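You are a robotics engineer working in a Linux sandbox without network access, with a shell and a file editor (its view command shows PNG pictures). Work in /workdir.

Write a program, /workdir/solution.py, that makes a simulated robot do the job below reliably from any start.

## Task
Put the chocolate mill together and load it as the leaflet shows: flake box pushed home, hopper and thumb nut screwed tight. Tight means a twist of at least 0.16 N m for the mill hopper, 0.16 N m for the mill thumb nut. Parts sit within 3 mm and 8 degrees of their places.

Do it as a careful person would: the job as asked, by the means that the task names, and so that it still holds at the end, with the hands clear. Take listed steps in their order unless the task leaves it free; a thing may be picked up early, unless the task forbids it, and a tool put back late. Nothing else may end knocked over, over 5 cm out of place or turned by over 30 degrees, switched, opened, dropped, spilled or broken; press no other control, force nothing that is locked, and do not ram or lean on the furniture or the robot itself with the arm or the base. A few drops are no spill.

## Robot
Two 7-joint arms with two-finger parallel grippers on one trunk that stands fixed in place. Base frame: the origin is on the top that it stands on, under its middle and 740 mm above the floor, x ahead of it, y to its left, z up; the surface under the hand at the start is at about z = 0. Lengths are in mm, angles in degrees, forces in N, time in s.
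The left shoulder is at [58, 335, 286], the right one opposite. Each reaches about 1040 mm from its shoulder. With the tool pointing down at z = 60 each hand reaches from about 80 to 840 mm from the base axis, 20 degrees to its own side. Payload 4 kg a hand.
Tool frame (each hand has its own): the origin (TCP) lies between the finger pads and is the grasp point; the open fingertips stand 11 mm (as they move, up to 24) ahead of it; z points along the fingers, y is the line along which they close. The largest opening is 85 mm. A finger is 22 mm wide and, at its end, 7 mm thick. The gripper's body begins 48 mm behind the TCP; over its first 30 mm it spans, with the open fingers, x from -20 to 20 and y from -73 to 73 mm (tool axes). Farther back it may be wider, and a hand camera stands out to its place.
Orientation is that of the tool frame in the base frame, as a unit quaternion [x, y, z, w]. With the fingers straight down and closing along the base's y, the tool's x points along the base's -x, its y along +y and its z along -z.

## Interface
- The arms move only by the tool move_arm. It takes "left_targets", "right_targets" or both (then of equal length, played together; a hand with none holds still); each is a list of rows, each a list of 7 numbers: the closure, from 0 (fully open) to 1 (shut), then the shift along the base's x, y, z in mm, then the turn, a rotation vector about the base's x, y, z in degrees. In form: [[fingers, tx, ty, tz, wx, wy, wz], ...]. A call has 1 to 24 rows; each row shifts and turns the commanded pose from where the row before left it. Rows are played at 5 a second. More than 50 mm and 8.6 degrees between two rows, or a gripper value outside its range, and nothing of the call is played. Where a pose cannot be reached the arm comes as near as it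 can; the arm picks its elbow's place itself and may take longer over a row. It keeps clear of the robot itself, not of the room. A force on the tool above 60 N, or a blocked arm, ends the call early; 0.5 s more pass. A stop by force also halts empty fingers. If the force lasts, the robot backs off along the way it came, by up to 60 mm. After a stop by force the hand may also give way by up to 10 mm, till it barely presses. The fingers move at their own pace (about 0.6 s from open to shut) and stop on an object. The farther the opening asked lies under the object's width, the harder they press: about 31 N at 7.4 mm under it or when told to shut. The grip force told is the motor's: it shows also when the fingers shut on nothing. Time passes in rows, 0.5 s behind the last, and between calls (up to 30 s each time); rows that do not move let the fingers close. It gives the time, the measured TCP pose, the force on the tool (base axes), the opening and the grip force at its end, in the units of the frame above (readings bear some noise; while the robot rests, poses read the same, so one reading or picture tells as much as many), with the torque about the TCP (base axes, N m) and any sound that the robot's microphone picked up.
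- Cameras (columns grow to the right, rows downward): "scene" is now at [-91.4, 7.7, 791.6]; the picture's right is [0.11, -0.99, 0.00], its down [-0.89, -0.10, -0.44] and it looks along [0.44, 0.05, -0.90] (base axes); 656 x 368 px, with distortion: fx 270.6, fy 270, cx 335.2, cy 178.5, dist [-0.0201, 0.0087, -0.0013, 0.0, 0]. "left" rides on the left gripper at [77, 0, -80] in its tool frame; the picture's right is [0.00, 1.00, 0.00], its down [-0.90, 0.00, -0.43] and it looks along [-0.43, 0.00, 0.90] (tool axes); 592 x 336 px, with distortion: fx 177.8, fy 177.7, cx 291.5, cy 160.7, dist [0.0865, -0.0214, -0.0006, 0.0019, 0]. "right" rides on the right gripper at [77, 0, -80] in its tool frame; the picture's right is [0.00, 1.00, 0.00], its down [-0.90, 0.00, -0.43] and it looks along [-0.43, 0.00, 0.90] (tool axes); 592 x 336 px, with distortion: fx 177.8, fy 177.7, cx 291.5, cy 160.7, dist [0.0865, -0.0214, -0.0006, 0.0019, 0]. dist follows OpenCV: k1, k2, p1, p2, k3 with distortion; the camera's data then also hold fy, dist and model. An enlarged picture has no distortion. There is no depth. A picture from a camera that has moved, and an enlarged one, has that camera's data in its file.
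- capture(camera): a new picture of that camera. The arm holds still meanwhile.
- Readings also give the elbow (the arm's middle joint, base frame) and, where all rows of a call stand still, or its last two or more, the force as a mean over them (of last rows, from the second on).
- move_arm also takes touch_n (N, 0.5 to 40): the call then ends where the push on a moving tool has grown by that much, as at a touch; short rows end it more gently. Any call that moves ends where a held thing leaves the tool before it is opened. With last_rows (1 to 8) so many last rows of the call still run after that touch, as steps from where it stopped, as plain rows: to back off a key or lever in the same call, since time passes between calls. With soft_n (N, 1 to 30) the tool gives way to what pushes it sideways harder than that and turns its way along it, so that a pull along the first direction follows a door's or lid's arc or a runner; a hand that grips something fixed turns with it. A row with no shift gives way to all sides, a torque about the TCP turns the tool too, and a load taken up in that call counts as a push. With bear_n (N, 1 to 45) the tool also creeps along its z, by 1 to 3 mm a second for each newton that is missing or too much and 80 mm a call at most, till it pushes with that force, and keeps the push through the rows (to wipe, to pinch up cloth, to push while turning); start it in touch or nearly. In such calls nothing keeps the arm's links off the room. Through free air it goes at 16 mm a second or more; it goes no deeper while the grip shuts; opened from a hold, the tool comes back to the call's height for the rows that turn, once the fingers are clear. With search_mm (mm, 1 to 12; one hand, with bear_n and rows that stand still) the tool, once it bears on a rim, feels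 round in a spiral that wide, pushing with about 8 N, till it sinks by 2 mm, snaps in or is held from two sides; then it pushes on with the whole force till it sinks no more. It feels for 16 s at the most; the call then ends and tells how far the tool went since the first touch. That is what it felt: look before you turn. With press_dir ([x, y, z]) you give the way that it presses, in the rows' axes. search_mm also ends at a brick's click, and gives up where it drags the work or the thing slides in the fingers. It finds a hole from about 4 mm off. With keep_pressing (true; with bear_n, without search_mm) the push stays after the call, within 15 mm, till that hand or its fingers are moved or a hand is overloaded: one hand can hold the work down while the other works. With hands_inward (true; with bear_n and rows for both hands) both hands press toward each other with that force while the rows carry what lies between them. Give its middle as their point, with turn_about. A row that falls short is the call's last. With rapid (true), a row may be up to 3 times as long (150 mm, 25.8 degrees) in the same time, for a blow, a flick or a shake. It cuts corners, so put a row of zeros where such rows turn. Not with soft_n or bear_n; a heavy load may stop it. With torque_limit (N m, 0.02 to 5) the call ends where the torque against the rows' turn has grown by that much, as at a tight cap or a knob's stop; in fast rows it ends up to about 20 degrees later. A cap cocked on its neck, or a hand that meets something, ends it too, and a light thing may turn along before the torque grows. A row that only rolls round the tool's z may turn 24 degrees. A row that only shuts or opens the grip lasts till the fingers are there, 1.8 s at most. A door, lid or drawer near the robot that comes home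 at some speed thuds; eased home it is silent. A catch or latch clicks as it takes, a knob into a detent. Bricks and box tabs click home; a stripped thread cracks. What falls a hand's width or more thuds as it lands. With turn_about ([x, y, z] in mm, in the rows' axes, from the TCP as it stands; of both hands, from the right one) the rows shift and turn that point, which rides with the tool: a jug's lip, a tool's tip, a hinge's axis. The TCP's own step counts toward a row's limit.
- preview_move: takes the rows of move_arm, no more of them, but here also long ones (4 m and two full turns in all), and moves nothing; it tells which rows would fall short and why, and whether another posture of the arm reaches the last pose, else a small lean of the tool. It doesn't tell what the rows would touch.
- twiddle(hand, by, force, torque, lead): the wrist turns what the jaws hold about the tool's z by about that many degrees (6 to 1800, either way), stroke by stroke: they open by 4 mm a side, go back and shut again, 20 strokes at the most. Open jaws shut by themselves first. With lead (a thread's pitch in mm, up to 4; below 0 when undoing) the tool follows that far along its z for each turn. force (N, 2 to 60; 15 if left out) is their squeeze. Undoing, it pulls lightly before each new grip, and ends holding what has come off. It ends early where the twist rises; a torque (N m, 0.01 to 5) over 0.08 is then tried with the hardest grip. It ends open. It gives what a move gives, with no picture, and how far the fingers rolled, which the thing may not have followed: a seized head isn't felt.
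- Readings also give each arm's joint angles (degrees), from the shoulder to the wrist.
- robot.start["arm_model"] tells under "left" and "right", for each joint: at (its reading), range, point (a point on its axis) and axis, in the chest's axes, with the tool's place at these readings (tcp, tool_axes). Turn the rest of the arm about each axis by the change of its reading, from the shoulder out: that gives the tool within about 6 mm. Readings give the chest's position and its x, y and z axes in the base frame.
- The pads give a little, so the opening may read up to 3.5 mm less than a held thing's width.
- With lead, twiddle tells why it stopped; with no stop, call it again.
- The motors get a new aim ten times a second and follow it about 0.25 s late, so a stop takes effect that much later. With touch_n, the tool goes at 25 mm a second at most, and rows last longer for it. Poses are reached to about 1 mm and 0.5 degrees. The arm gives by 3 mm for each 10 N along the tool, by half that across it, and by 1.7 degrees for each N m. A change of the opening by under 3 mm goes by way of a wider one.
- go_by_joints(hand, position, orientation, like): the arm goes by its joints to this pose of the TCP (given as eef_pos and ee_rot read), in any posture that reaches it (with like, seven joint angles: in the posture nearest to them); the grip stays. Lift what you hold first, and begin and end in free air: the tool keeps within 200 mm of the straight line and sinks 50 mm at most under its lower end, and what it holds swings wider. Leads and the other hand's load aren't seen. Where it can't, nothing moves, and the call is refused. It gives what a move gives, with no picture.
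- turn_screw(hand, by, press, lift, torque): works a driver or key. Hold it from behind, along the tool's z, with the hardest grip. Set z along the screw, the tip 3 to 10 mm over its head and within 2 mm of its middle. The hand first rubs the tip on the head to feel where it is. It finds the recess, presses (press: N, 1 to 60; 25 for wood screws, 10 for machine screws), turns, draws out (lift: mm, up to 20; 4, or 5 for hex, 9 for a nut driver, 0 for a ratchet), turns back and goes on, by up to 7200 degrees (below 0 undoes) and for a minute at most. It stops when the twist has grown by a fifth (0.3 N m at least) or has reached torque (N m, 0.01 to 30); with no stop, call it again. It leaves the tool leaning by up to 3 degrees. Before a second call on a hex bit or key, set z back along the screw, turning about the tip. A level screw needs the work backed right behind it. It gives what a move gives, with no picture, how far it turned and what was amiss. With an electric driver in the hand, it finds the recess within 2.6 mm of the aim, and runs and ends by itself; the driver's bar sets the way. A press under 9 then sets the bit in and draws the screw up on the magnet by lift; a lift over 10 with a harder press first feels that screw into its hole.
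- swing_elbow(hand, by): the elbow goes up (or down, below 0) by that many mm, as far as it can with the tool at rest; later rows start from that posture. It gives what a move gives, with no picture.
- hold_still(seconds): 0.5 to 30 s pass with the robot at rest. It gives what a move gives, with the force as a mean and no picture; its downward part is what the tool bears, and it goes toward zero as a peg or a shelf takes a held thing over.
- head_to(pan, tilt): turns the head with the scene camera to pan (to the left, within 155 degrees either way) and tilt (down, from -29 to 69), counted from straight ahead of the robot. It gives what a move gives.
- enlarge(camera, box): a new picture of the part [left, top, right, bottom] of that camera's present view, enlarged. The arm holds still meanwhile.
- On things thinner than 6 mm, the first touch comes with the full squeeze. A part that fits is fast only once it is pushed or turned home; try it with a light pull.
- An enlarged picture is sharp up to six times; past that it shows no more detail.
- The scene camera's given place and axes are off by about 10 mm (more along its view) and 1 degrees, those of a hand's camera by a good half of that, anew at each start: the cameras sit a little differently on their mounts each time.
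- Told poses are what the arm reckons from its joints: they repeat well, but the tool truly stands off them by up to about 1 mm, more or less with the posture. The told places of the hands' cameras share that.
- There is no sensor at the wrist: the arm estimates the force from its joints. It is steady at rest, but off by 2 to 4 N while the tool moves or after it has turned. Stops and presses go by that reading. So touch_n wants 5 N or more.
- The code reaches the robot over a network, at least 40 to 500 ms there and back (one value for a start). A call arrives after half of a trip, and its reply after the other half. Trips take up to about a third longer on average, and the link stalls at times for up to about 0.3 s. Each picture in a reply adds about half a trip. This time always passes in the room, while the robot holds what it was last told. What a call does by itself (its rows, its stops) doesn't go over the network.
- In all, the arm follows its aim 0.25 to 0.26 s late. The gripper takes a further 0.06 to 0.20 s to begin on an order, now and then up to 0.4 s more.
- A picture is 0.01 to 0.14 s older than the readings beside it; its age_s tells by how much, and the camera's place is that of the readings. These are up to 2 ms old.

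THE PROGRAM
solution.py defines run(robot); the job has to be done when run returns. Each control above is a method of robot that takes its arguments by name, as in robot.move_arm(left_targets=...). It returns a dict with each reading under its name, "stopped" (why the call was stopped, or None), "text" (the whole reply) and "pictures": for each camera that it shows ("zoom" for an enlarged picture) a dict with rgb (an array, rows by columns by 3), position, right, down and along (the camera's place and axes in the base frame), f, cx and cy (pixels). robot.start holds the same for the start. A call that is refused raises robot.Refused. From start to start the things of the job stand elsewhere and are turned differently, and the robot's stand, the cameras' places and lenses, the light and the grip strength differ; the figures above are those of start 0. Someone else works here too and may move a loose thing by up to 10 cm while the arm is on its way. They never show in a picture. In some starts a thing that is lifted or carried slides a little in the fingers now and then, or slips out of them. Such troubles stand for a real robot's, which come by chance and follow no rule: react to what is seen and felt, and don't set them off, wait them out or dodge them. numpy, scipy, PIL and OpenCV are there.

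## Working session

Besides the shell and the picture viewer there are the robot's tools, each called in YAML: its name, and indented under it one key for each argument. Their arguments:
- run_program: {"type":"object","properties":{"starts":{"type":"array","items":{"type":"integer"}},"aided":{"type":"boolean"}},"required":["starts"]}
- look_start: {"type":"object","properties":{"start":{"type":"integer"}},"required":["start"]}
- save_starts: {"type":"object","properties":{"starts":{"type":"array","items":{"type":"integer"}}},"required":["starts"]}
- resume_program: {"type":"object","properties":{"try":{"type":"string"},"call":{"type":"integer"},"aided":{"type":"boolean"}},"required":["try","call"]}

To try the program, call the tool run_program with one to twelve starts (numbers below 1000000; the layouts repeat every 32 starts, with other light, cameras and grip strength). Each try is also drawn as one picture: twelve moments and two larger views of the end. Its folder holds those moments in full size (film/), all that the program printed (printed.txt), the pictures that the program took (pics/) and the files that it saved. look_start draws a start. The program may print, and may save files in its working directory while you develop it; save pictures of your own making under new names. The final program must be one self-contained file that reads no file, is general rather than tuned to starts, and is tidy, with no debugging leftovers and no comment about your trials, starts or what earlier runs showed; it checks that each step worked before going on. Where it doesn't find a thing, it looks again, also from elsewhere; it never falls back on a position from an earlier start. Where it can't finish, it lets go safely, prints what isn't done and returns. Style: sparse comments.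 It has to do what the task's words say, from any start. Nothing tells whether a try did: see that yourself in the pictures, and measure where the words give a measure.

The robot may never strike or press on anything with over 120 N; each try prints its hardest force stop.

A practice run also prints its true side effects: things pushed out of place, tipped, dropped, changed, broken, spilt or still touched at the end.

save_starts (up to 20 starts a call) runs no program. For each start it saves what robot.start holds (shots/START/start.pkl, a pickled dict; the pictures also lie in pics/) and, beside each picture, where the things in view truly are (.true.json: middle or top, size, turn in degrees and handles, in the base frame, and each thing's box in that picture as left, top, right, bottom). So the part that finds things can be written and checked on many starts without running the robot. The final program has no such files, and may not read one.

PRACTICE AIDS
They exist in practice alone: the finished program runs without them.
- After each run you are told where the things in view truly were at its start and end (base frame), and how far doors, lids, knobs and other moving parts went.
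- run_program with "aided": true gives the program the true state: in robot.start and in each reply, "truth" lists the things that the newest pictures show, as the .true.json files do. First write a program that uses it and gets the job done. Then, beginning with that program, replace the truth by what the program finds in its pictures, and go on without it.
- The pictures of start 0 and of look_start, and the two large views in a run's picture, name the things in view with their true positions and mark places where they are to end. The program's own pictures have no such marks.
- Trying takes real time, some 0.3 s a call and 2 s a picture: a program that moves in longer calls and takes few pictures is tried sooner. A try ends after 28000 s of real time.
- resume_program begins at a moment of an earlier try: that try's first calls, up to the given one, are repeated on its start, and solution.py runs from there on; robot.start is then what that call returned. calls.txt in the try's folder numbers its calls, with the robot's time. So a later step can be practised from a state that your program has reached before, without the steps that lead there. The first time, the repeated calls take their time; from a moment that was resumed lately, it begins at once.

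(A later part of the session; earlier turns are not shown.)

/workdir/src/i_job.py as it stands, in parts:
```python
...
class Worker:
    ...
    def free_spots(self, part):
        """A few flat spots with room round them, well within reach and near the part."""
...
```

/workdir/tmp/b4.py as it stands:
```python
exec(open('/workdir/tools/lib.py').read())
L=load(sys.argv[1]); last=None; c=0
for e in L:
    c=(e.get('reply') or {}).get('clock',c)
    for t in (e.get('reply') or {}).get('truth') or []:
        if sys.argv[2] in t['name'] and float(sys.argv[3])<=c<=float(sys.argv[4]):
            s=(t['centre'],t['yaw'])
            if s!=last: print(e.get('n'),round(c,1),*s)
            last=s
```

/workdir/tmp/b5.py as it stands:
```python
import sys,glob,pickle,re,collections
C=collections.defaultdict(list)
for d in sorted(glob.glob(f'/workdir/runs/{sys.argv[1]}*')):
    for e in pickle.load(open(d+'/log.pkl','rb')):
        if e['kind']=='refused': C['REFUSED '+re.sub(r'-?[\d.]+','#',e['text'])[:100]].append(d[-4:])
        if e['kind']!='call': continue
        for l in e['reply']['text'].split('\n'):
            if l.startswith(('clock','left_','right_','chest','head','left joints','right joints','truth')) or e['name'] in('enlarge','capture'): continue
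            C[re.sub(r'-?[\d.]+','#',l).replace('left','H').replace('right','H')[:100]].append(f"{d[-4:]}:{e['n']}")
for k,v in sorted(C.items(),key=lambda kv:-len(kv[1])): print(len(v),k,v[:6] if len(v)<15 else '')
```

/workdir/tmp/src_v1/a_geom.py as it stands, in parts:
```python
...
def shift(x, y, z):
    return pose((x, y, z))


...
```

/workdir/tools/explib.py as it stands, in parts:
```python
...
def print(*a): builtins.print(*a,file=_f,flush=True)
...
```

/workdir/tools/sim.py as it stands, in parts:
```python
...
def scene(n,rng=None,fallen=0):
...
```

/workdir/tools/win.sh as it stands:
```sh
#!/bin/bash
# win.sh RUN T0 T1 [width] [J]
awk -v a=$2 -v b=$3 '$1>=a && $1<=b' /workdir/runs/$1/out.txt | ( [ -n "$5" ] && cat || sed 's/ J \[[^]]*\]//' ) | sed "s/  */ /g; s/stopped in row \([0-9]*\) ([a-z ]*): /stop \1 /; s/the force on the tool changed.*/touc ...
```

run_program:
  starts: [320000,320001,320002,320003,320004,320005,320006,320008,320009,320011,320012,320013]
  aided: true

```text
start 320000: the program ran to its end; ended at 712 s after 291 calls; force stops 0; side effects: none; picture: runs/038_start320000/film.png
truly, at the start (base frame, mm): chocolate mill base middle [234.0, -21.0, 77.0], turned 42.0 degrees; mill flake box middle [342.0, 184.0, 23.0], turned -88.0 degrees; grating disc middle [394.0, 427.0, 9.0], turned 24.0 degrees; white chocolate wheel middle [250.0, -412.0, 13.0], turned -40.0 degrees; mill press plate middle [559.0, -331.0, 26.0], turned -71.0 degrees; mill crank middle [233.0, -270.0, 26.0], turned -33.0 degrees; mill hopper middle [100.0, 217.0, 24.0], turned 73.0 degrees; mill thumb nut middle [394.0, -423.0, 8.0], turned -73.0 degrees; chocolate mill leaflet middle [616.0, -34.0, 133.0], turned -94.0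 degrees; marble disc board middle [269.0, 306.0, 4.0], turned -93.0 degrees; marble crank board middle [368.0, -264.0, 4.0], turned -90.0 degrees
truly, at the end (base frame, mm): chocolate mill base middle [234.0, -21.0, 77.0], turned 42.0 degrees; mill flake box middle [228.0, -15.0, 34.0], turned 42.0 degrees; grating disc middle [218.0, -4.0, 71.0], turned -50.0 degrees; white chocolate wheel middle [220.0, -4.0, 77.0], turned 27.0 degrees; mill press plate middle [218.0, -5.0, 116.0], turned 42.0 degrees; mill crank middle [241.0, 15.0, 151.0], turned 41.0 degrees; mill hopper middle [219.0, -4.0, 88.0], turned -49.0 degrees; mill thumb nut middle [219.0, -4.0, 151.0], turned -14.0 degrees
The mill is assembled and loaded.
real 954 cpu 49 began 09:05:55

start 320001: the program ran to its end; ended at 721 s after 307 calls; force stops 0; side effects: none; picture: runs/038_start320001/film.png
truly, at the start (base frame, mm): chocolate mill base middle [224.0, -40.0, 77.0], turned -54.0 degrees; mill flake box middle [328.0, 267.0, 26.0], turned 113.0 degrees; grating disc middle [436.0, 389.0, 9.0], turned -151.0 degrees; white chocolate wheel middle [199.0, -335.0, 21.0], turned 10.0 degrees; mill press plate middle [268.0, -453.0, 26.0], turned -86.0 degrees; mill crank middle [471.0, -254.0, 22.0], turned 174.0 degrees; mill hopper middle [180.0, 121.0, 24.0], turned 100.0 degrees; mill thumb nut middle [319.0, 145.0, 8.0], turned 107.0 degrees; chocolate mill leaflet middle [522.0, 33.0, 133.0], turned -90.0 degrees; marble crank board middle [268.0, -264.0, 4.0], turned -90.0 degrees; marble disc board middle [277.0, 312.0, 4.0], turned -77.0 degrees
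truly, at the end (base frame, mm): chocolate mill base middle [224.0, -40.0, 77.0], turned -54.0 degrees; mill flake box middle [231.0, -36.0, 34.0], turned -54.0 degrees; grating disc middle [242.0, -27.0, 71.0], turned 133.0 degrees; mill press plate middle [242.0, -27.0, 116.0], turned -54.0 degrees; mill crank middle [259.0, -52.0, 151.0], turned -55.0 degrees; mill hopper middle [242.0, -27.0, 88.0], turned 90.0 degrees; mill thumb nut middle [242.0, -27.0, 151.0], turned 87.0 degrees
hopper: it lies otherwise than it seemed
chocolate wheel: it slipped out of the fingers
crank: it slipped out of the fingers
The mill is assembled and loaded.
real 973 cpu 55 began 09:06:02

start 320002: the program ran to its end; ended at 662 s after 299 calls; force stops 0; side effects: none; picture: runs/038_start320002/film.png
truly, at the start (base frame, mm): chocolate mill base middle [279.0, 129.0, 77.0], turned -35.0 degrees; mill flake box middle [366.0, 313.0, 26.0], turned 66.0 degrees; grating disc middle [520.0, 322.0, 17.0], turned -55.0 degrees; white chocolate wheel middle [321.0, -51.0, 13.0], turned 17.0 degrees; mill press plate middle [49.0, -175.0, 34.0], turned -128.0 degrees; mill crank middle [229.0, -16.0, 13.0], turned -36.0 degrees; mill hopper middle [533.0, 443.0, 29.0], turned 71.0 degrees; mill thumb nut middle [143.0, 174.0, 8.0], turned -116.0 degrees; chocolate mill leaflet middle [549.0, -37.0, 133.0], turned -134.0 degrees; marble disc board middle [453.0, 352.0, 4.0], turned -119.0 degrees; marble crank board middle [145.0, -144.0, 4.0], turned -142.0 degrees
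truly, at the end (base frame, mm): chocolate mill base middle [279.0, 129.0, 77.0], turned -35.0 degrees; mill flake box middle [284.0, 136.0, 34.0], turned -35.0 degrees; grating disc middle [293.0, 148.0, 71.0], turned -97.0 degrees; white chocolate wheel middle [292.0, 148.0, 77.0], turned 36.0 degrees; mill press plate middle [292.0, 148.0, 116.0], turned -36.0 degrees; mill crank middle [316.0, 131.0, 151.0], turned -37.0 degrees; mill hopper middle [292.0, 148.0, 88.0], turned 4.0 degrees; mill thumb nut middle [292.0, 148.0, 151.0], turned -133.0 degrees
The mill is assembled and loaded.
real 956 cpu 62 began 09:05:59

start 320003: the program ran to its end; ended at 782 s after 290 calls; force stops 0; side effects: none; picture: runs/038_start320003/film.png
truly, at the start (base frame, mm): chocolate mill base middle [337.0, -44.0, 77.0], turned -171.0 degrees; mill flake box middle [499.0, 251.0, 23.0], turned -34.0 degrees; grating disc middle [407.0, 139.0, 17.0], turned 138.0 degrees; white chocolate wheel middle [300.0, -342.0, 21.0], turned 161.0 degrees; mill press plate middle [487.0, -417.0, 26.0], turned 92.0 degrees; mill crank middle [456.0, -249.0, 22.0], turned -87.0 degrees; mill hopper middle [348.0, 297.0, 32.0], turned 79.0 degrees; mill thumb nut middle [348.0, -214.0, 8.0], turned -9.0 degrees; marble disc board middle [358.0, 208.0, 4.0], turned -104.0 degrees; chocolate mill leaflet middle [618.0, -90.0, 133.0], turned -85.0 degrees; marble crank board middle [296.0, -366.0, 4.0], turned -103.0 degrees
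truly, at the end (base frame, mm): chocolate mill base middle [337.0, -44.0, 77.0], turned -171.0 degrees; mill flake box middle [339.0, -53.0, 34.0], turned -171.0 degrees; grating disc middle [340.0, -67.0, 71.0], turned 107.0 degrees; white chocolate wheel middle [340.0, -67.0, 77.0], turned -156.0 degrees; mill press plate middle [341.0, -67.0, 116.0], turned 99.0 degrees; mill crank middle [312.0, -71.0, 151.0], turned -172.0 degrees; mill hopper middle [341.0, -67.0, 88.0], turned 28.0 degrees; mill thumb nut middle [341.0, -67.0, 151.0], turned 16.0 degrees
flake box: it is no longer where it was
flake box: it is no longer where it was
The mill is assembled and loaded.
real 1054 cpu 69 began 09:05:33

start 320004: the program ran to its end; ended at 1524 s after 586 calls; force stops 0; side effects: none; picture: runs/038_start320004/film.png
truly, at the start (base frame, mm): chocolate mill base middle [208.0, 152.0, 77.0], turned -4.0 degrees; mill flake box middle [362.0, 239.0, 23.0], turned 180.0 degrees; grating disc middle [358.0, 528.0, 9.0], turned -147.0 degrees; white chocolate wheel middle [375.0, -266.0, 18.0], turned 7.0 degrees; mill press plate middle [249.0, -223.0, 34.0], turned -78.0 degrees; mill crank middle [130.0, -44.0, 22.0], turned -169.0 degrees; mill hopper middle [384.0, 382.0, 29.0], turned 36.0 degrees; mill thumb nut middle [279.0, -164.0, 16.0], turned 172.0 degrees; chocolate mill leaflet middle [513.0, 96.0, 133.0], turned -88.0 degrees; marble crank board middle [268.0, -194.0, 4.0], turned -96.0 degrees; marble disc board middle [269.0, 368.0, 4.0], turned -91.0 degrees
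truly, at the end (base frame, mm): chocolate mill base middle [208.0, 152.0, 77.0], turned -5.0 degrees; mill flake box middle [209.0, 161.0, 34.0], turned -4.0 degrees; grating disc middle [210.0, 175.0, 71.0], turned 143.0 degrees; mill press plate middle [210.0, 175.0, 116.0], turned -6.0 degrees; mill crank middle [240.0, 171.0, 151.0], turned -8.0 degrees; mill hopper middle [210.0, 175.0, 88.0], turned -118.0 degrees; mill thumb nut middle [210.0, 175.0, 151.0], turned -179.0 degrees
truly, parts that move: kettle lid turns from 0 (shut) to 82 (open) degrees: -0 at the start, -0 to -0 on the way, -0 at the end
flake box: it slipped out of the fingers
flake box: it caught on its way in
flake box: it caught on its way in
flake box: the right hand can't place it as it holds it
flake box: it slipped out of the fingers
flake box: the right hand can't place it as it holds it
flake box: the right hand can't place it as it holds it
flake box: the left arm finds no clear way
flake box: the left arm finds no clear way
flake box: the left arm finds no clear way
flake box: the left arm finds no clear way
flake box: the right hand can't place it as it holds it
flake box: the right hand can't place it as it holds it
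flake box: it lies otherwise than it seemed
flake box: the right arm finds no clear way
flake box: the left arm finds no clear way
flake box: the left arm finds no clear way
flake box: the left arm finds no clear way
flake box: the left arm finds no clear way
flake box: the right hand can't place it as it holds it
flake box: the right hand can't place it as it holds it
flake box: it slipped out of the fingers
crank: the right arm finds no clear way
crank: it slipped out of the fingers
The mill is assembled and loaded.
real 1840 cpu 347 began 09:05:38

start 320005: the program ran to its end; ended at 697 s after 304 calls; force stops 0; side effects: none; picture: runs/038_start320005/film.png
truly, at the start (base frame, mm): chocolate mill base middle [243.0, -23.0, 77.0], turned -122.0 degrees; mill flake box middle [440.0, 136.0, 26.0], turned -20.0 degrees; grating disc middle [350.0, 397.0, 9.0], turned 72.0 degrees; white chocolate wheel middle [312.0, -298.0, 21.0], turned 135.0 degrees; mill press plate middle [227.0, -448.0, 26.0], turned 130.0 degrees; mill crank middle [456.0, -50.0, 22.0], turned 119.0 degrees; mill hopper middle [469.0, 305.0, 31.0], turned 152.0 degrees; mill thumb nut middle [358.0, -218.0, 16.0], turned 57.0 degrees; chocolate mill leaflet middle [627.0, -74.0, 133.0], turned -90.0 degrees; marble disc board middle [377.0, 219.0, 4.0], turned -87.0 degrees; marble crank board middle [380.0, -295.0, 4.0], turned -88.0 degrees
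truly, at the end (base frame, mm): chocolate mill base middle [243.0, -24.0, 77.0], turned -122.0 degrees; mill flake box middle [250.0, -29.0, 34.0], turned -122.0 degrees; grating disc middle [262.0, -36.0, 71.0], turned -1.0 degrees; white chocolate wheel middle [262.0, -35.0, 77.0], turned -153.0 degrees; mill press plate middle [263.0, -35.0, 116.0], turned -122.0 degrees; mill crank middle [246.0, -61.0, 151.0], turned -123.0 degrees; mill hopper middle [262.0, -35.0, 88.0], turned 77.0 degrees; mill thumb nut middle [262.0, -35.0, 151.0], turned 99.0 degrees
chocolate wheel: the fingers missed it
The mill is assembled and loaded.
real 943 cpu 49 began 09:06:02

start 320006: the program ran to its end; ended at 753 s after 297 calls; force stops 0; side effects: none; picture: runs/038_start320006/film.png
truly, at the start (base frame, mm): chocolate mill base middle [407.0, -52.0, 77.0], turned -111.0 degrees; mill flake box middle [200.0, 72.0, 18.0], turned -117.0 degrees; grating disc middle [418.0, 457.0, 9.0], turned -69.0 degrees; white chocolate wheel middle [536.0, -387.0, 13.0], turned 170.0 degrees; mill press plate middle [362.0, -278.0, 34.0], turned 88.0 degrees; mill crank middle [272.0, -422.0, 22.0], turned 10.0 degrees; mill hopper middle [454.0, 100.0, 24.0], turned -10.0 degrees; mill thumb nut middle [477.0, -252.0, 12.0], turned -109.0 degrees; marble disc board middle [368.0, 271.0, 4.0], turned -90.0 degrees; chocolate mill leaflet middle [631.0, -7.0, 133.0], turned -90.0 degrees; marble crank board middle [368.0, -264.0, 4.0], turned -90.0 degrees
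truly, at the end (base frame, mm): chocolate mill base middle [407.0, -52.0, 77.0], turned -111.0 degrees; mill flake box middle [415.0, -56.0, 34.0], turned -111.0 degrees; grating disc middle [429.0, -60.0, 71.0], turned -87.0 degrees; white chocolate wheel middle [429.0, -61.0, 77.0], turned -148.0 degrees; mill press plate middle [429.0, -60.0, 116.0], turned 158.0 degrees; mill crank middle [417.0, -87.0, 151.0], turned -113.0 degrees; mill hopper middle [428.0, -60.0, 88.0], turned -32.0 degrees; mill thumb nut middle [428.0, -60.0, 151.0], turned -119.0 degrees
grating disc: it slipped out of the fingers
grating disc: it slipped out of the fingers
crank: it slipped out of the fingers
The mill is assembled and loaded.
real 998 cpu 57 began 09:05:37

start 320008: the program ran to its end; ended at 673 s after 279 calls; force stops 0; side effects: none; picture: runs/038_start320008/film.png
truly, at the start (base frame, mm): chocolate mill base middle [246.0, -129.0, 77.0], turned 152.0 degrees; mill flake box middle [406.0, -110.0, 18.0], turned -1.0 degrees; grating disc middle [201.0, 167.0, 9.0], turned 68.0 degrees; white chocolate wheel middle [297.0, -385.0, 21.0], turned -12.0 degrees; mill press plate middle [539.0, -435.0, 26.0], turned -114.0 degrees; mill crank middle [439.0, -460.0, 30.0], turned -100.0 degrees; mill hopper middle [455.0, 347.0, 24.0], turned -71.0 degrees; mill thumb nut middle [230.0, -308.0, 8.0], turned 49.0 degrees; marble disc board middle [368.0, 171.0, 4.0], turned -90.0 degrees; marble crank board middle [379.0, -376.0, 4.0], turned -86.0 degrees; chocolate mill leaflet middle [627.0, -116.0, 133.0], turned -92.0 degrees
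truly, at the end (base frame, mm): chocolate mill base middle [246.0, -129.0, 77.0], turned 152.0 degrees; mill flake box middle [243.0, -137.0, 34.0], turned 152.0 degrees; grating disc middle [235.0, -148.0, 71.0], turned 40.0 degrees; white chocolate wheel middle [236.0, -149.0, 77.0], turned -131.0 degrees; mill press plate middle [236.0, -149.0, 116.0], turned -30.0 degrees; mill crank middle [210.0, -134.0, 151.0], turned 149.0 degrees; mill hopper middle [236.0, -149.0, 88.0], turned -145.0 degrees; mill thumb nut middle [236.0, -149.0, 151.0], turned 38.0 degrees
crank: it is no longer where it was
The mill is assembled and loaded.
real 936 cpu 56 began 09:05:39

start 320009: the program ran to its end; ended at 760 s after 318 calls; force stops 0; side effects: none; picture: runs/038_start320009/film.png
truly, at the start (base frame, mm): chocolate mill base middle [196.0, -204.0, 77.0], turned -90.0 degrees; mill flake box middle [141.0, -63.0, 18.0], turned 109.0 degrees; grating disc middle [234.0, 49.0, 17.0], turned 169.0 degrees; white chocolate wheel middle [262.0, -565.0, 13.0], turned -30.0 degrees; mill press plate middle [71.0, -561.0, 26.0], turned 1.0 degrees; mill crank middle [166.0, -318.0, 30.0], turned -17.0 degrees; mill hopper middle [331.0, 162.0, 30.0], turned -11.0 degrees; mill thumb nut middle [312.0, -464.0, 16.0], turned 18.0 degrees; chocolate mill leaflet middle [454.0, -269.0, 133.0], turned -89.0 degrees; marble crank board middle [218.0, -414.0, 4.0], turned -90.0 degrees
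truly, at the end (base frame, mm): chocolate mill base middle [237.0, -205.0, 77.0], turned -90.0 degrees; mill flake box middle [246.0, -204.0, 34.0], turned -90.0 degrees; grating disc middle [260.0, -206.0, 71.0], turned 156.0 degrees; white chocolate wheel middle [259.0, -206.0, 77.0], turned 43.0 degrees; mill press plate middle [260.0, -204.0, 116.0], turned 88.0 degrees; mill crank middle [259.0, -235.0, 151.0], turned -93.0 degrees; mill hopper middle [260.0, -205.0, 88.0], turned -51.0 degrees; mill thumb nut middle [260.0, -205.0, 151.0], turned 97.0 degrees
hopper: it is no longer where it was
The mill is assembled and loaded.
real 1136 cpu 89 began 09:05:15

start 320011: the program ran to its end; ended at 761 s after 281 calls; force stops 0; side effects: none; picture: runs/038_start320011/film.png
truly, at the start (base frame, mm): chocolate mill base middle [244.0, 172.0, 77.0], turned 77.0 degrees; mill flake box middle [446.0, 252.0, 18.0], turned 87.0 degrees; grating disc middle [649.0, 502.0, 9.0], turned 54.0 degrees; white chocolate wheel middle [525.0, -194.0, 13.0], turned -136.0 degrees; mill press plate middle [414.0, -233.0, 26.0], turned -126.0 degrees; mill crank middle [189.0, -44.0, 22.0], turned 72.0 degrees; mill hopper middle [163.0, 563.0, 32.0], turned 125.0 degrees; mill thumb nut middle [383.0, 340.0, 8.0], turned -119.0 degrees; marble crank board middle [368.0, -64.0, 4.0], turned -90.0 degrees; chocolate mill leaflet middle [623.0, 146.0, 133.0], turned -91.0 degrees; marble disc board middle [248.0, 491.0, 4.0], turned -86.0 degrees
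truly, at the end (base frame, mm): chocolate mill base middle [244.0, 172.0, 77.0], turned 77.0 degrees; mill flake box middle [236.0, 174.0, 34.0], turned 77.0 degrees; grating disc middle [222.0, 177.0, 71.0], turned -52.0 degrees; white chocolate wheel middle [222.0, 177.0, 77.0], turned -69.0 degrees; mill press plate middle [222.0, 176.0, 116.0], turned -103.0 degrees; mill crank middle [229.0, 206.0, 151.0], turned 75.0 degrees; mill hopper middle [222.0, 177.0, 88.0], turned 22.0 degrees; mill thumb nut middle [222.0, 177.0, 151.0], turned -162.0 degrees
flake box: it sits badly in the fingers
The mill is assembled and loaded.
real 1015 cpu 55 began 09:05:15

start 320012: the program ran to its end; ended at 679 s after 310 calls; force stops 0; side effects: none; picture: runs/038_start320012/film.png
truly, at the start (base frame, mm): chocolate mill base middle [344.0, 207.0, 77.0], turned -3.0 degrees; mill flake box middle [346.0, 449.0, 26.0], turned 60.0 degrees; grating disc middle [191.0, 124.0, 9.0], turned 78.0 degrees; white chocolate wheel middle [149.0, 18.0, 13.0], turned 161.0 degrees; mill press plate middle [218.0, -195.0, 34.0], turned -116.0 degrees; mill crank middle [378.0, -218.0, 30.0], turned 122.0 degrees; mill hopper middle [274.0, 601.0, 24.0], turned 55.0 degrees; mill thumb nut middle [291.0, -126.0, 16.0], turned -8.0 degrees; chocolate mill leaflet middle [562.0, 108.0, 133.0], turned -90.0 degrees; marble crank board middle [309.0, -150.0, 4.0], turned -112.0 degrees; marble disc board middle [256.0, 437.0, 4.0], turned -77.0 degrees
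truly, at the end (base frame, mm): chocolate mill base middle [344.0, 207.0, 77.0], turned -3.0 degrees; mill flake box middle [344.0, 215.0, 34.0], turned -3.0 degrees; grating disc middle [344.0, 230.0, 71.0], turned 80.0 degrees; white chocolate wheel middle [344.0, 229.0, 77.0], turned 162.0 degrees; mill press plate middle [344.0, 230.0, 116.0], turned -3.0 degrees; mill crank middle [374.0, 228.0, 151.0], turned -4.0 degrees; mill hopper middle [345.0, 229.0, 88.0], turned -6.0 degrees; mill thumb nut middle [345.0, 229.0, 151.0], turned -9.0 degrees
grating disc: it lies otherwise than it seemed
grating disc: it slipped out of the fingers
The mill is assembled and loaded.
real 949 cpu 44 began 09:05:14

start 320013: the program ran to its end; ended at 696 s after 274 calls; force stops 0; side effects: none; picture: runs/038_start320013/film.png
truly, at the start (base frame, mm): chocolate mill base middle [215.0, -45.0, 77.0], turned -9.0 degrees; mill flake box middle [517.0, 293.0, 18.0], turned -56.0 degrees; grating disc middle [363.0, -111.0, 9.0], turned -15.0 degrees; white chocolate wheel middle [285.0, -180.0, 13.0], turned -9.0 degrees; mill press plate middle [185.0, -473.0, 26.0], turned 125.0 degrees; mill crank middle [512.0, -496.0, 22.0], turned -176.0 degrees; mill hopper middle [202.0, 204.0, 24.0], turned -43.0 degrees; mill thumb nut middle [282.0, -319.0, 16.0], turned -134.0 degrees; marble crank board middle [387.0, -343.0, 4.0], turned -79.0 degrees; chocolate mill leaflet middle [624.0, -176.0, 133.0], turned -90.0 degrees; marble disc board middle [368.0, 171.0, 4.0], turned -90.0 degrees
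truly, at the end (base frame, mm): chocolate mill base middle [215.0, -44.0, 77.0], turned -9.0 degrees; mill flake box middle [216.0, -36.0, 34.0], turned -9.0 degrees; grating disc middle [219.0, -22.0, 71.0], turned 22.0 degrees; white chocolate wheel middle [219.0, -21.0, 77.0], turned -3.0 degrees; mill press plate middle [219.0, -22.0, 116.0], turned 170.0 degrees; mill crank middle [248.0, -27.0, 151.0], turned -11.0 degrees; mill hopper middle [219.0, -22.0, 88.0], turned -52.0 degrees; mill thumb nut middle [219.0, -22.0, 151.0], turned -138.0 degrees
The mill is assembled and loaded.
real 929 cpu 50 began 09:05:15
```

```bash
cd /workdir && grep -v "   #" runs/038_start320004/out.txt | awk '$1>70 && $1<1000' | grep "walls\|GRIP flake\|SETBACK\|load flake\|LINE UP fl\|SEAT fl" | sed 's/flake box //; s/  */ /g' | cut -c1-130; head -8 runs/038_start320004/out.txt | grep walls; python3 tmp/b5.py 038
```

```text
 88.6 GRIP left 57 -0.26 [361.71 251.7 42.56] yaw 89.5 tilt 175.7
 104.6 SETBACK it slipped out of the fingers
 145.5 GRIP left 17.40 6.10 [405.35 360.18 38.59] yaw 60.7 tilt 162.3
 163.9 load [ 1.42 0.69 -1.21 -1.12 0.38 -0.33] 0.80 (0, 0, 0)
 163.9 LINE UP [-0.38 0.73 -0.85 0.04 -0. -0.29] held [-47.72 -4.1 46.74] 18.45
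 175.1 SETBACK it caught on its way in
 176.3 load [ 0.03 0.09 -1.52 -0.67 -1.12 0.26] 0.84 (0, 0, 0)
 176.3 LINE UP [ 1.41 0.37 0.41 -0.01 0. -0.19] held [-47.69 -4.02 45.21] 17.21
 187.3 SETBACK it caught on its way in
 198.3 load [-1.68 0.79 -0.19 -2.52 -1.59 0.57] 0.78 (0, 0, 0)
 229.1 GRIP right 57 -1.10 [ 510.83 -234.56 34.44] yaw 149.1 tilt 178.3
 252.3 load [22.93 0.45 27.32 0.19 45.13 -0.2 ] 0.82 (0, 12, 45)
 252.3 SETBACK the right hand can't place it as it holds it
 263.0 load [-1.15 0.15 1.95 -0.47 -0.15 0.29] 0.79 (0, 0, 0)
 276.8 GRIP right 57 0.56 [-24.57 210.67 36.31] yaw -30.0 tilt 159.4
 293.7 SETBACK it slipped out of the fingers
 356.9 GRIP right 57 0.56 [-23.81 210.84 36.42] yaw -29.8 tilt 159.8
 371.9 SETBACK the right hand can't place it as it holds it
 371.9 SETBACK the right hand can't place it as it holds it
 384.8 load [-1.47 -0.56 0.87 -0.24 -0.92 -0.03] 0.68 (0, 0, 0)
 412.0 GRIP left 57 1.30 [-71.42 239.55 30.96] yaw 150.1 tilt 150.0
 412.0 SETBACK the left arm finds no clear way
 412.0 GRIP left 57 2.30 [-39.01 220.88 28.98] yaw 150.1 tilt 135.0
 412.0 SETBACK the left arm finds no clear way
 412.0 GRIP left 57 2.30 [-56.34 230.86 28.97] yaw 150.1 tilt 135.0
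 412.0 SETBACK the left arm finds no clear way
 412.0 GRIP left 57 2.30 [-73.68 240.85 28.97] yaw 150.1 tilt 135.0
 412.0 SETBACK the left arm finds no clear way
 450.3 GRIP right 57 1.30 [-26.4 213.15 30.95] yaw -29.9 tilt 150.0
 464.4 load [-1.99 0.89 1.21 -0.38 -0.73 0.34] 0.64 (0, 0, 0)
 476.4 GRIP right 57 0.56 [-24.32 211.61 36.29] yaw -30.2 tilt 159.4
 490.8 SETBACK the right hand can't place it as it holds it
 490.8 SETBACK the right hand can't place it as it holds it
 502.7 load [-1.11 0.22 0.76 -0.24 -0.89 -0.41] 0.68 (0, 0, 0)
 525.9 GRIP right 57 1.13 [-24.49 212.93 35.31] yaw 149.2 tilt 150.4
 530.4 GRIP right 57 1.13 [-22.62 211.32 34.43] yaw 149.9 tilt 150.0
 534.8 SETBACK it lies otherwise than it seemed
 574.9 GRIP left 57 1.30 [-37.18 218.6 37.25] yaw 144.5 tilt 145.8
 581.8 SETBACK the right arm finds no clear way
 619.8 GRIP left 57 1.30 [-54.39 228.72 36.13] yaw 144.5 tilt 145.8
 619.8 SETBACK the left arm finds no clear way
 619.8 GRIP left 57 1.30 [-71.6 238.85 35.01] yaw 144.5 tilt 145.8
 619.8 SETBACK the left arm finds no clear way
 656.7 GRIP left 57 2.30 [-41.12 221.82 29.22] yaw 149.7 tilt 135.5
 656.7 SETBACK the left arm finds no clear way
 656.7 GRIP left 57 2.30 [-58.43 231.84 29.38] yaw 149.7 tilt 135.5
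 656.7 SETBACK the left arm finds no clear way
 703.9 GRIP right 57 1.30 [-27.75 212.82 31.12] yaw -29.9 tilt 150.1
 719.6 load [-2.18 0.99 1.23 -0.88 -0.72 0.01] 0.66 (0, 0, 0)
 733.2 GRIP right 57 0.56 [-24.94 212.04 36.59] yaw -29.8 tilt 159.5
 748.3 SETBACK the right hand can't place it as it holds it
 748.3 SETBACK the right hand can't place it as it holds it
 753.4 load [-1.24 -0.14 0.8 -0.36 -0.9 -0.35] 0.66 (0, 0, 0)
 776.1 GRIP right 57 1.13 [-24.33 212.94 35.29] yaw 149.3 tilt 150.4
 780.0 GRIP right 57 1.13 [-22.21 211.61 34.43] yaw 149.9 tilt 150.0
 796.2 SETBACK it slipped out of the fingers
 806.9 SEAT [ 0.05 -4.49 -0.02 0.06 0.07 -0.94] 0.24
 811.1 SEAT [-0.27 2.39 0.09 0.1 -0.04 -0.22] 0.38
 845.8 GRIP right 57 -0.26 [ 46.08 176.76 36.05] yaw -32.4 tilt 169.2
 864.1 load [-0.08 0.2 1.56 0.1 1.46 0.31] 0.67 (0, 0, 0)
 864.1 LINE UP [ 0.01 0.89 -1.25 0.04 0.02 0.12] held [-18.47 0.44 41.43] 11.62
 901.4 SEAT [-0.27 -0.13 -0.07 0.24 -0.05 0.37] 0.80
  17.9 walls [455, 735, 635] [array([ 262.83, -171.97]), array([259.86, 397.12])]
82 stopped in row # (H hand): the force on the tool changed by as much as was asked; the commanded pose 
48 fingers rolled: # 
48 strokes: # 
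24 stopped: the twist at the wrist rose to the torque asked for 
5 stopped in row # (H hand): the held thing H the tool; the commanded pose is now the measured one ['0001:154', '0004:58', '0004:155', '0004:313', '0006:217']
2 the H tool went since the first touch: [#, #, #] ['0001:205', '0013:203']
2 stopped in row # (H hand): it sank and bears again, or is held from two sides; the commanded pose is ['0001:205', '0013:203']
1 heard: thud ['0004:313']
```

```bash
cd /workdir && cat > tmp/s13.py <<'E'
exec(open('/workdir/tools/sim.py').read())
for l in range(32):
    sim,w=scene(1024+l); room=w.room
    w.box.frame=w.base.frame@shift(0,-90,40)
    print(l,[tuple(map(int,s)) for s in w.free_spots(w.box)])
E
OMP_NUM_THREADS=1 python3 tmp/s13.py; bash tools/win.sh 038_start320004 163 190 200; python3 tmp/b4.py 038_start320004 box 160 190; sed -n 190,208p src/c_parts.py
```

```text
0 [(360, 120, 0), (400, 20, 0), (360, -240, 8), (280, 280, 8), (540, 360, 0), (60, -200, 0)]
1 [(440, -400, 0), (-40, -220, 0), (-40, 220, 0), (280, -240, 8), (260, 280, 8), (60, 220, 0)]
2 [(340, 500, 0), (280, -260, 0), (-40, 220, 0), (280, 400, 0), (420, 560, 0), (180, -140, 8)]
3 [(560, 280, 0), (180, 20, 0), (180, 200, 0), (160, -200, 0), (200, -80, 0), (480, 360, 0)]
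4 [(520, -260, 0), (-40, 220, 0), (-40, -220, 0), (60, -200, 0), (500, 480, 0), (460, -360, 0)]
5 [(360, 200, 8), (380, -120, 0), (200, 240, 0), (160, -200, 0), (60, 200, 0), (60, -200, 0)]
6 [(360, 240, 8), (200, 40, 0), (180, -200, 0), (180, 200, 0), (540, 360, 0), (180, -60, 0)]
7 [(420, 180, 0), (440, 280, 0), (280, 140, 8), (-40, -220, 0), (-40, -320, 0), (-40, -580, 0)]
8 [(360, 140, 8), (400, -200, 0), (580, 240, 0), (420, -100, 0), (180, 60, 0), (280, -560, 0)]
9 [(440, 80, 0), (420, 280, 0), (220, -60, 0), (440, 180, 0), (-40, -180, 0), (-40, 220, 0)]
10 [(420, -220, 0), (220, -80, 8), (-40, 200, 0), (-40, -200, 0), (520, -180, 0), (-40, 300, 0)]
11 [(340, -80, 8), (240, -240, 0), (420, 520, 0), (120, -200, 0), (40, 200, 0), (500, 580, 0)]
12 [(420, 500, 0), (520, -220, 0), (-40, 220, 0), (260, 440, 8), (60, 200, 0), (-40, -220, 0)]
13 [(360, 160, 8), (540, 220, 0), (400, 0, 0), (400, 340, 0), (520, 320, 0), (400, -320, 8)]
14 [(220, 120, 0), (400, 20, 0), (580, 280, 0), (220, 220, 0), (340, -540, 0), (380, 220, 8)]
15 [(260, 180, 8), (80, -200, 0), (-40, -220, 0), (320, 380, 0), (-40, 220, 0), (60, 200, 0)]
16 [(300, 200, 8), (340, 40, 0), (520, 300, 0), (300, -300, 8), (-20, -220, 0), (440, -480, 0)]
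17 [(320, 120, 8), (500, 180, 0), (460, 280, 0), (260, -240, 0), (560, 260, 0), (120, 200, 0)]
18 [(280, 140, 8), (500, 200, 0), (420, 280, 0), (120, 200, 0), (-40, 220, 0), (520, 300, 0)]
19 [(360, 200, 8), (380, 40, 0), (160, 200, 0), (580, -340, 0), (400, -200, 0), (560, -440, 0)]
20 [(340, 200, 8), (540, 340, 0), (400, 400, 0), (180, 220, 0), (560, -400, 0), (80, 200, 0)]
21 [(360, 200, 8), (200, 80, 0), (180, 200, 0), (520, 380, 0), (380, -320, 8), (560, -480, 0)]
22 [(380, -240, 8), (540, -320, 0), (480, -420, 0), (340, 300, 8), (180, 260, 0), (80, 200, 0)]
23 [(540, 260, 0), (520, 360, 0), (320, -320, 8), (420, 400, 0), (520, -480, 0), (280, 220, 8)]
24 [(240, 100, 0), (480, 360, 0), (340, 100, 0), (200, 0, 0), (540, 440, 0), (120, 200, 0)]
25 [(340, -80, 8), (520, -220, 0), (380, -240, 0), (540, 540, 0), (280, -240, 0), (20, 220, 0)]
26 [(480, 240, 0), (180, 20, 0), (520, 340, 0), (300, 200, 8), (100, 200, 0), (-40, 220, 0)]
27 [(240, 80, 0), (340, 100, 0), (360, 460, 8), (180, 0, 0), (440, -240, 0), (540, -240, 0)]
28 [(420, 260, 0), (520, 260, 0), (200, 0, 0), (280, 200, 8), (400, 360, 0), (320, 40, 0)]
29 [(560, -160, 0), (300, -40, 8), (500, -260, 0), (620, -240, 0), (260, 600, 0), (640, -100, 0)]
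30 [(560, 340, 0), (160, 200, 0), (120, -200, 0), (480, -440, 0), (540, -520, 0), (240, -520, 0)]
31 [(280, 120, 8), (460, 180, 0), (440, 280, 0), (540, 240, 0), (-20, -220, 0), (560, 140, 0)]
 163.9 # 90 l 12 [203.2, 26.6, 163.9] F [0.8, -1.1, 2.3] Mz -0.08 w 17.90 37.90 
 163.9 load flake box [ 1.42 0.69 -1.21 -1.12 0.38 -0.33] 0.80 (0, 0, 0)
 163.9 base [210.22 175.44 -0.85] yaw -4.7 tilt 0.0 [-0.38 0.73 -0.85 0.04 -0. -0.29] 0.76
 163.9 LINE UP flake box [-0.38 0.73 -0.85 0.04 -0. -0.29] held [-47.72 -4.1 46.74] 18.45
 167.2 # 93 l 8 [203.6, 29.5, 76.3] F [0.9, -1.4, -0.3] Mz -0.09 w 17.90 38.00 
 169.1 # 94 l 6 T [201.3, 28.1, 51.5] F [0.2, -0.3, 2.4] Mz 0.12 w 17.60 38.10 
 170.0 # 95 l 1 [201.9, 28.7, 51.6] F [-0.8, -0.8, 3.9] Mz 0.13 w 17.60 38.50 
 171.4 # 96 l 14 T [201.7, 31.3, 51.1] F [-0.4, -1.9, 0.4] Mz -0.09 w 17.60 38.00 ['stop 3 touch
 172.8 # 97 l 14 T [202.5, 31.5, 51.4] F [-0.4, -0.1, -0.2] Mz 0.09 w 17.90 37.70 ['stop 4 touch
 173.8 # 98 l 1 [201.8, 29.0, 51.1] F [-0.2, 0.7, -1.6] Mz 0.09 w 17.90 37.90 
 175.1 # 99 l 3 [202.0, 29.1, 76.1] F [0.9, 0.5, -0.5] Mz 0.19 w 17.90 37.70 
 175.1 SETBACK flake box it caught on its way in
 176.3 # 100 l 2 [201.9, 29.2, 161.1] F [-0.6, 2.1, -1.8] Mz 0.11 w 17.90 37.50 
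 176.3 load flake box [ 0.03 0.09 -1.52 -0.67 -1.12 0.26] 0.84 (0, 0, 0)
 176.3 base [211.63 175.8 -0.44] yaw -4.9 tilt 0.0 [ 1.41 0.37 0.41 -0.01 0. -0.19] 0.75
 176.3 LINE UP flake box [ 1.41 0.37 0.41 -0.01 0. -0.19] held [-47.69 -4.02 45.21] 17.21
 179.4 # 103 l 8 [202.0, 29.3, 75.4] F [-1.3, -3.0, 0.0] Mz 0.25 w 17.60 38.30 
 181.2 # 104 l 5 T [203.8, 31.7, 51.3] F [0.0, -0.3, 0.6] Mz -0.06 w 17.60 38.10 
 182.1 # 105 l 1 [203.0, 30.5, 51.1] F [-0.4, -0.1, 0.7] Mz -0.17 w 17.60 37.80 
 183.6 # 106 l 14 T [203.4, 32.6, 51.5] F [2.0, 0.3, -0.6] Mz 0.11 w 17.60 38.40 ['stop 4 touch
 185.0 # 107 l 14 T [203.0, 32.4, 51.8] F [-1.6, -1.4, 0.0] Mz 0.00 w 17.60 37.90 ['stop 3 touch
 185.9 # 108 l 1 [202.6, 30.9, 51.0] F [-0.8, 0.4, 0.0] Mz 0.06 w 17.60 37.60 
 187.3 # 109 l 3 [202.7, 29.3, 75.4] F [-1.7, -3.7, -3.0] Mz -0.10 w 17.60 37.80 
 187.3 SETBACK flake box it caught on its way in
89 160.8 [308.0, 170.0, 210.0] 74.0
90 163.9 [201.0, 74.0, 146.0] -3.0
91 163.9 [202.0, 74.0, 146.0] -3.0
93 167.2 [203.0, 77.0, 58.0] -5.0
94 169.1 [201.0, 76.0, 34.0] -5.0
96 171.4 [201.0, 79.0, 34.0] -5.0
97 172.8 [202.0, 79.0, 35.0] -5.0
98 173.8 [202.0, 77.0, 35.0] -5.0
99 175.1 [202.0, 77.0, 60.0] -5.0
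100 176.3 [202.0, 77.0, 145.0] -5.0
101 176.3 [201.0, 77.0, 144.0] -5.0
103 179.4 [203.0, 76.0, 63.0] -6.0
104 181.2 [205.0, 78.0, 39.0] -7.0
105 182.1 [204.0, 77.0, 39.0] -7.0
106 183.6 [204.0, 79.0, 39.0] -6.0
108 185.9 [203.0, 77.0, 38.0] -6.0
109 187.3 [203.0, 76.0, 62.0] -6.0
        Cone(15, 15, 4.2, 15.15, paint="brass"),
        Cone(10, 10, 0, 4.2, rims=(0, 0)),
        Cone(4.35, 4.35, 0, 15.15, rims=(0, 1), hole=True, count=20)),
        "brass", 0, shift(0, 0, 143.3), (lying, DOWN),
        top_grips(30, (0, 0, 11), 5, round_spins),
        side_grips(30, (0, 0, 9.7), round_spins, (3, 0, -1.5)) + end_grips(15.2, (0, 0, 7.6), round_spins, (3, -2)),
        thread=8, lead=1.25)
    return box, disc, hopper, wheel, plate, crank, nut


TABLE_WIDTH, TABLE_DEPTH, COUNTER_HEIGHT, COUNTER_FREE = 1200, 830, 180, 140
PASSAGE = Shape(block(-34, 34, -156, -45, DECK - 1, 80, spacing=30), block(-55, 55, -145, -45, 26, 80, spacing=30))
BOARD = Shape(block(-100, 100, -100, 100, 0, 8, spacing=8))
LEAFLET = Shape(block(-210, 210, 0, 297, -40, 0, rims=(0, 1), posts=False, spacing=12, paint="grey"))
LEAFLET_LEAN = turn(Z * -90) @ turn(X * 63)
TRUNK = Shape(Cone(52, 52, 0, 60), block(-60, 72, -28, 28, 0, 140, spacing=30),
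              block(-160, 30, -35, 35, 0, 850, spacing=90))
```

View /workdir/runs/038_start320004/film.png

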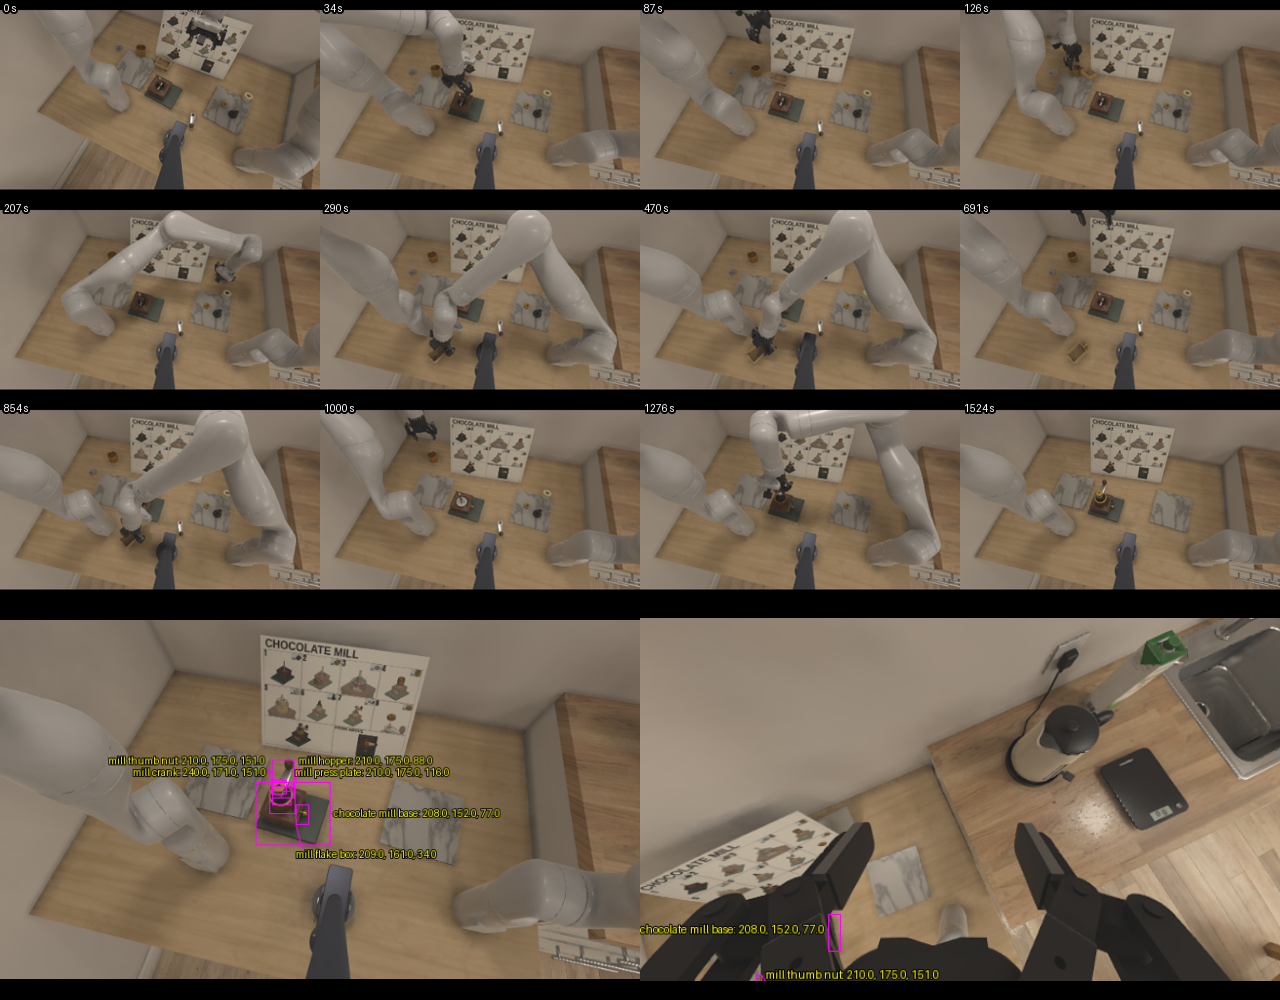

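```bash
cd /workdir && for f in runs/0[23]*/out.txt; do grep -v "   #" $f | grep "GRIP flake\|LINE UP flake\|caught on its way in\|SEAT flake" | awk -v f=$f '/GRIP/{w=$6} /LINE UP/{s=s" L"w} /caught/{s=s" CAUGHT"} END{if (s~/17|CAUGHT/) print f,s}'; done; ls -d runs/0[23]* | wc -l; grep -n "def make_base" -A32 src/c_parts.py | head -60; grep -n "flake box" -B3 -A16 src/c_parts.py; grep -h "touch_n': 30" runs/03*/out.txt | cut -c1-110 | head
```

```text
runs/021_start18/out.txt  L17.40
runs/022_start50/out.txt  L17.40
runs/024_start27/out.txt  L17.40
runs/034_start27/out.txt  L17.40
runs/034_start31/out.txt  L57 CAUGHT L57
runs/035_start2023/out.txt  L17.40 CAUGHT
runs/036_start2023/out.txt  L17.40
runs/036_start2055/out.txt  L17.40 CAUGHT L57
runs/038_start320004/out.txt  L17.40 CAUGHT L17.40 CAUGHT L57
116
114:def make_base():
115-    return Thing("base", Shape(
116-        block(-47, 47, -47, 47, 61.5, 69, rims=(0, 1), posts=False, spacing=4, paint="brown"),
117-        Cone(28.7, 28.7, 61.5, 69, hole=True),
118-        block(-47, 47, -47, 47, 54, 61.5, rims=(1, 0), posts=False, spacing=4, paint="brown"),
119-        Cone(21.9, 21.9, 54, 61.5, rims=(0, 1), hole=True),
120-        block(-44, -30, -44, 44, 14.5, 54, rims=(1, 0), spacing=5),
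121-        block(30, 44, -44, 44, 14.5, 54, rims=(1, 0), spacing=5),
122-        block(-31, 31, 36, 44, 14.5, 54, rims=(1, 0), posts=False, spacing=5),
123-        block(-65, 65, -105, 60, 0, 14.5, spacing=5, paint="green"),
124-        block(-22, 22, -4, 4, 56, 60.5, rims=(0, 1), posts=False),
125-        Cone(4, 4, 60.5, 150, rims=(0, 0)),
126-        Cone(3, 3, 150, SPINDLE_TIP, rims=(0, 1), count=16)), "green")
127-
128-
129-def make_parts():
130-    """The parts in the leaflet's order, each with its seat on the base."""
131-    round_spins, lying = range(0, 360, 15), turn(X * 90)
132-    pull, knob = shift(0, -BOX_HALF, BOX_KNOB_HEIGHT) @ lying, shift(CRANK_THROW, 0, 0)
133-    box = Thing("flake box", Shape(
134-        block(-28.2, 28.2, -38.4, 38.4, 0, 35, paint="beech"),
135-        block(-24.1, 24.1, -35.3, 35.3, 4, 35, rims=(0, 1), hole=True),
136-        Cone(4.8, 4.8, 0, 10.8, (0, 0), pull),
137-        Cone(8.7, 8.7, 10.8, 18.6, (1, 0), pull, paint="brass", count=20),
138-        Cone(8.7, 6, 18.6, 21.9, (0, 1), pull, paint="brass", count=20), soft=0.8),
139-        "brass", 360, shift(0, -3.5, DECK), (turn(Y * 90), turn(Y * -90), turn(X * -90), DOWN),
140-        top_grips(57, (0, -24, 25), 14, [-90], (0, -10, -20, 10)) + top_grips(57, (0, -24, 25), 12, [90], (30, 40))
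141-        + [Grip(17.4, (0, -54, BOX_KNOB_HEIGHT), spin, pitch, 7, roll, 6)
142-           for spin in (-90, 90) for pitch in (0, 12, -12) for roll in range(-60, 61, 15)],
143-        [grip for y in (-20, 0, 20) for grip in side_grips(57, (0, y, 20), (-90, 90), [7])]
144-        + [Grip(17.4, (0, -54, BOX_KNOB_HEIGHT), spin, pitch, 7, roll, 6)
145-           for spin in (-90, 90) for pitch in range(-60, 61, 20) for roll in range(-180, 180, 15)], 45)
146-    disc = Thing("grating disc", Shape(
130-    """The parts in the leaflet's order, each with its seat on the base."""
131-    round_spins, lying = range(0, 360, 15), turn(X * 90)
132-    pull, knob = shift(0, -BOX_HALF, BOX_KNOB_HEIGHT) @ lying, shift(CRANK_THROW, 0, 0)
133:    box = Thing("flake box", Shape(
134-        block(-28.2, 28.2, -38.4, 38.4, 0, 35, paint="beech"),
135-        block(-24.1, 24.1, -35.3, 35.3, 4, 35, rims=(0, 1), hole=True),
136-        Cone(4.8, 4.8, 0, 10.8, (0, 0), pull),
137-        Cone(8.7, 8.7, 10.8, 18.6, (1, 0), pull, paint="brass", count=20),
138-        Cone(8.7, 6, 18.6, 21.9, (0, 1), pull, paint="brass", count=20), soft=0.8),
139-        "brass", 360, shift(0, -3.5, DECK), (turn(Y * 90), turn(Y * -90), turn(X * -90), DOWN),
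140-        top_grips(57, (0, -24, 25), 14, [-90], (0, -10, -20, 10)) + top_grips(57, (0, -24, 25), 12, [90], (30, 40))
141-        + [Grip(17.4, (0, -54, BOX_KNOB_HEIGHT), spin, pitch, 7, roll, 6)
142-           for spin in (-90, 90) for pitch in (0, 12, -12) for roll in range(-60, 61, 15)],
143-        [grip for y in (-20, 0, 20) for grip in side_grips(57, (0, y, 20), (-90, 90), [7])]
144-        + [Grip(17.4, (0, -54, BOX_KNOB_HEIGHT), spin, pitch, 7, roll, 6)
145-           for spin in (-90, 90) for pitch in range(-60, 61, 20) for roll in range(-180, 180, 15)], 45)
146-    disc = Thing("grating disc", Shape(
147-        Cone(26.8, 26.8, 0, 2, rims=(0, 1), paint="steel", count=56),
148-        Cone(8.9, 8.9, 2, 17.4, paint="steel", count=24),
149-        Cone(4.55, 4.55, 0, 17.4, hole=True, count=16)),
  92.7    # 50 move r 9 {'touch_n': 30} [352.1, -53.4, 79.5] F [14.0, -2.1, -3.3] Mz -0.13 w 0.00 30.50 J [53,
  96.1    # 51 move r 14 {'touch_n': 30} [333.0, -49.4, 78.7] F [12.9, -2.5, 5.0] Mz 0.13 w 0.00 31.00 J [55, 
  94.8    # 59 move r 8 {'touch_n': 30} [143.8, -173.9, 76.2] F [-2.4, 0.2, -0.8] Mz 0.06 w 0.00 25.50 J [54, 
 106.0    # 64 move r 8 {'touch_n': 30} [188.0, -199.3, 76.5] F [-11.0, 0.1, 0.5] Mz -0.17 w 0.00 22.30 J [32,
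 108.9    # 65 move r 11 {'touch_n': 30} [202.9, -198.6, 76.9] F [-14.9, -0.7, 3.4] Mz 0.12 w 0.00 22.10 J [29
  99.0    # 59 move r 8 {'touch_n': 30} [170.1, -173.7, 76.5] F [-12.0, -0.2, 1.0] Mz -0.18 w 0.00 27.00 J [40
 101.7    # 60 move r 10 {'touch_n': 30} [182.3, -172.7, 77.1] F [-16.2, -2.0, 4.1] Mz -0.29 w 0.00 26.70 J [3
 119.0    # 64 move r 8 {'touch_n': 30} [188.7, -197.9, 76.8] F [-12.0, -1.6, 0.6] Mz -0.02 w 0.00 32.10 J [38
 121.9    # 65 move r 10 {'touch_n': 30} [202.4, -198.8, 77.4] F [-15.9, 1.6, 2.8] Mz -0.13 w 0.00 31.70 J [37
  99.3    # 66 move r 8 {'touch_n': 30} [188.3, -199.3, 76.7] F [-12.3, -1.1, -0.5] Mz -0.05 w 0.00 20.00 J [4
```

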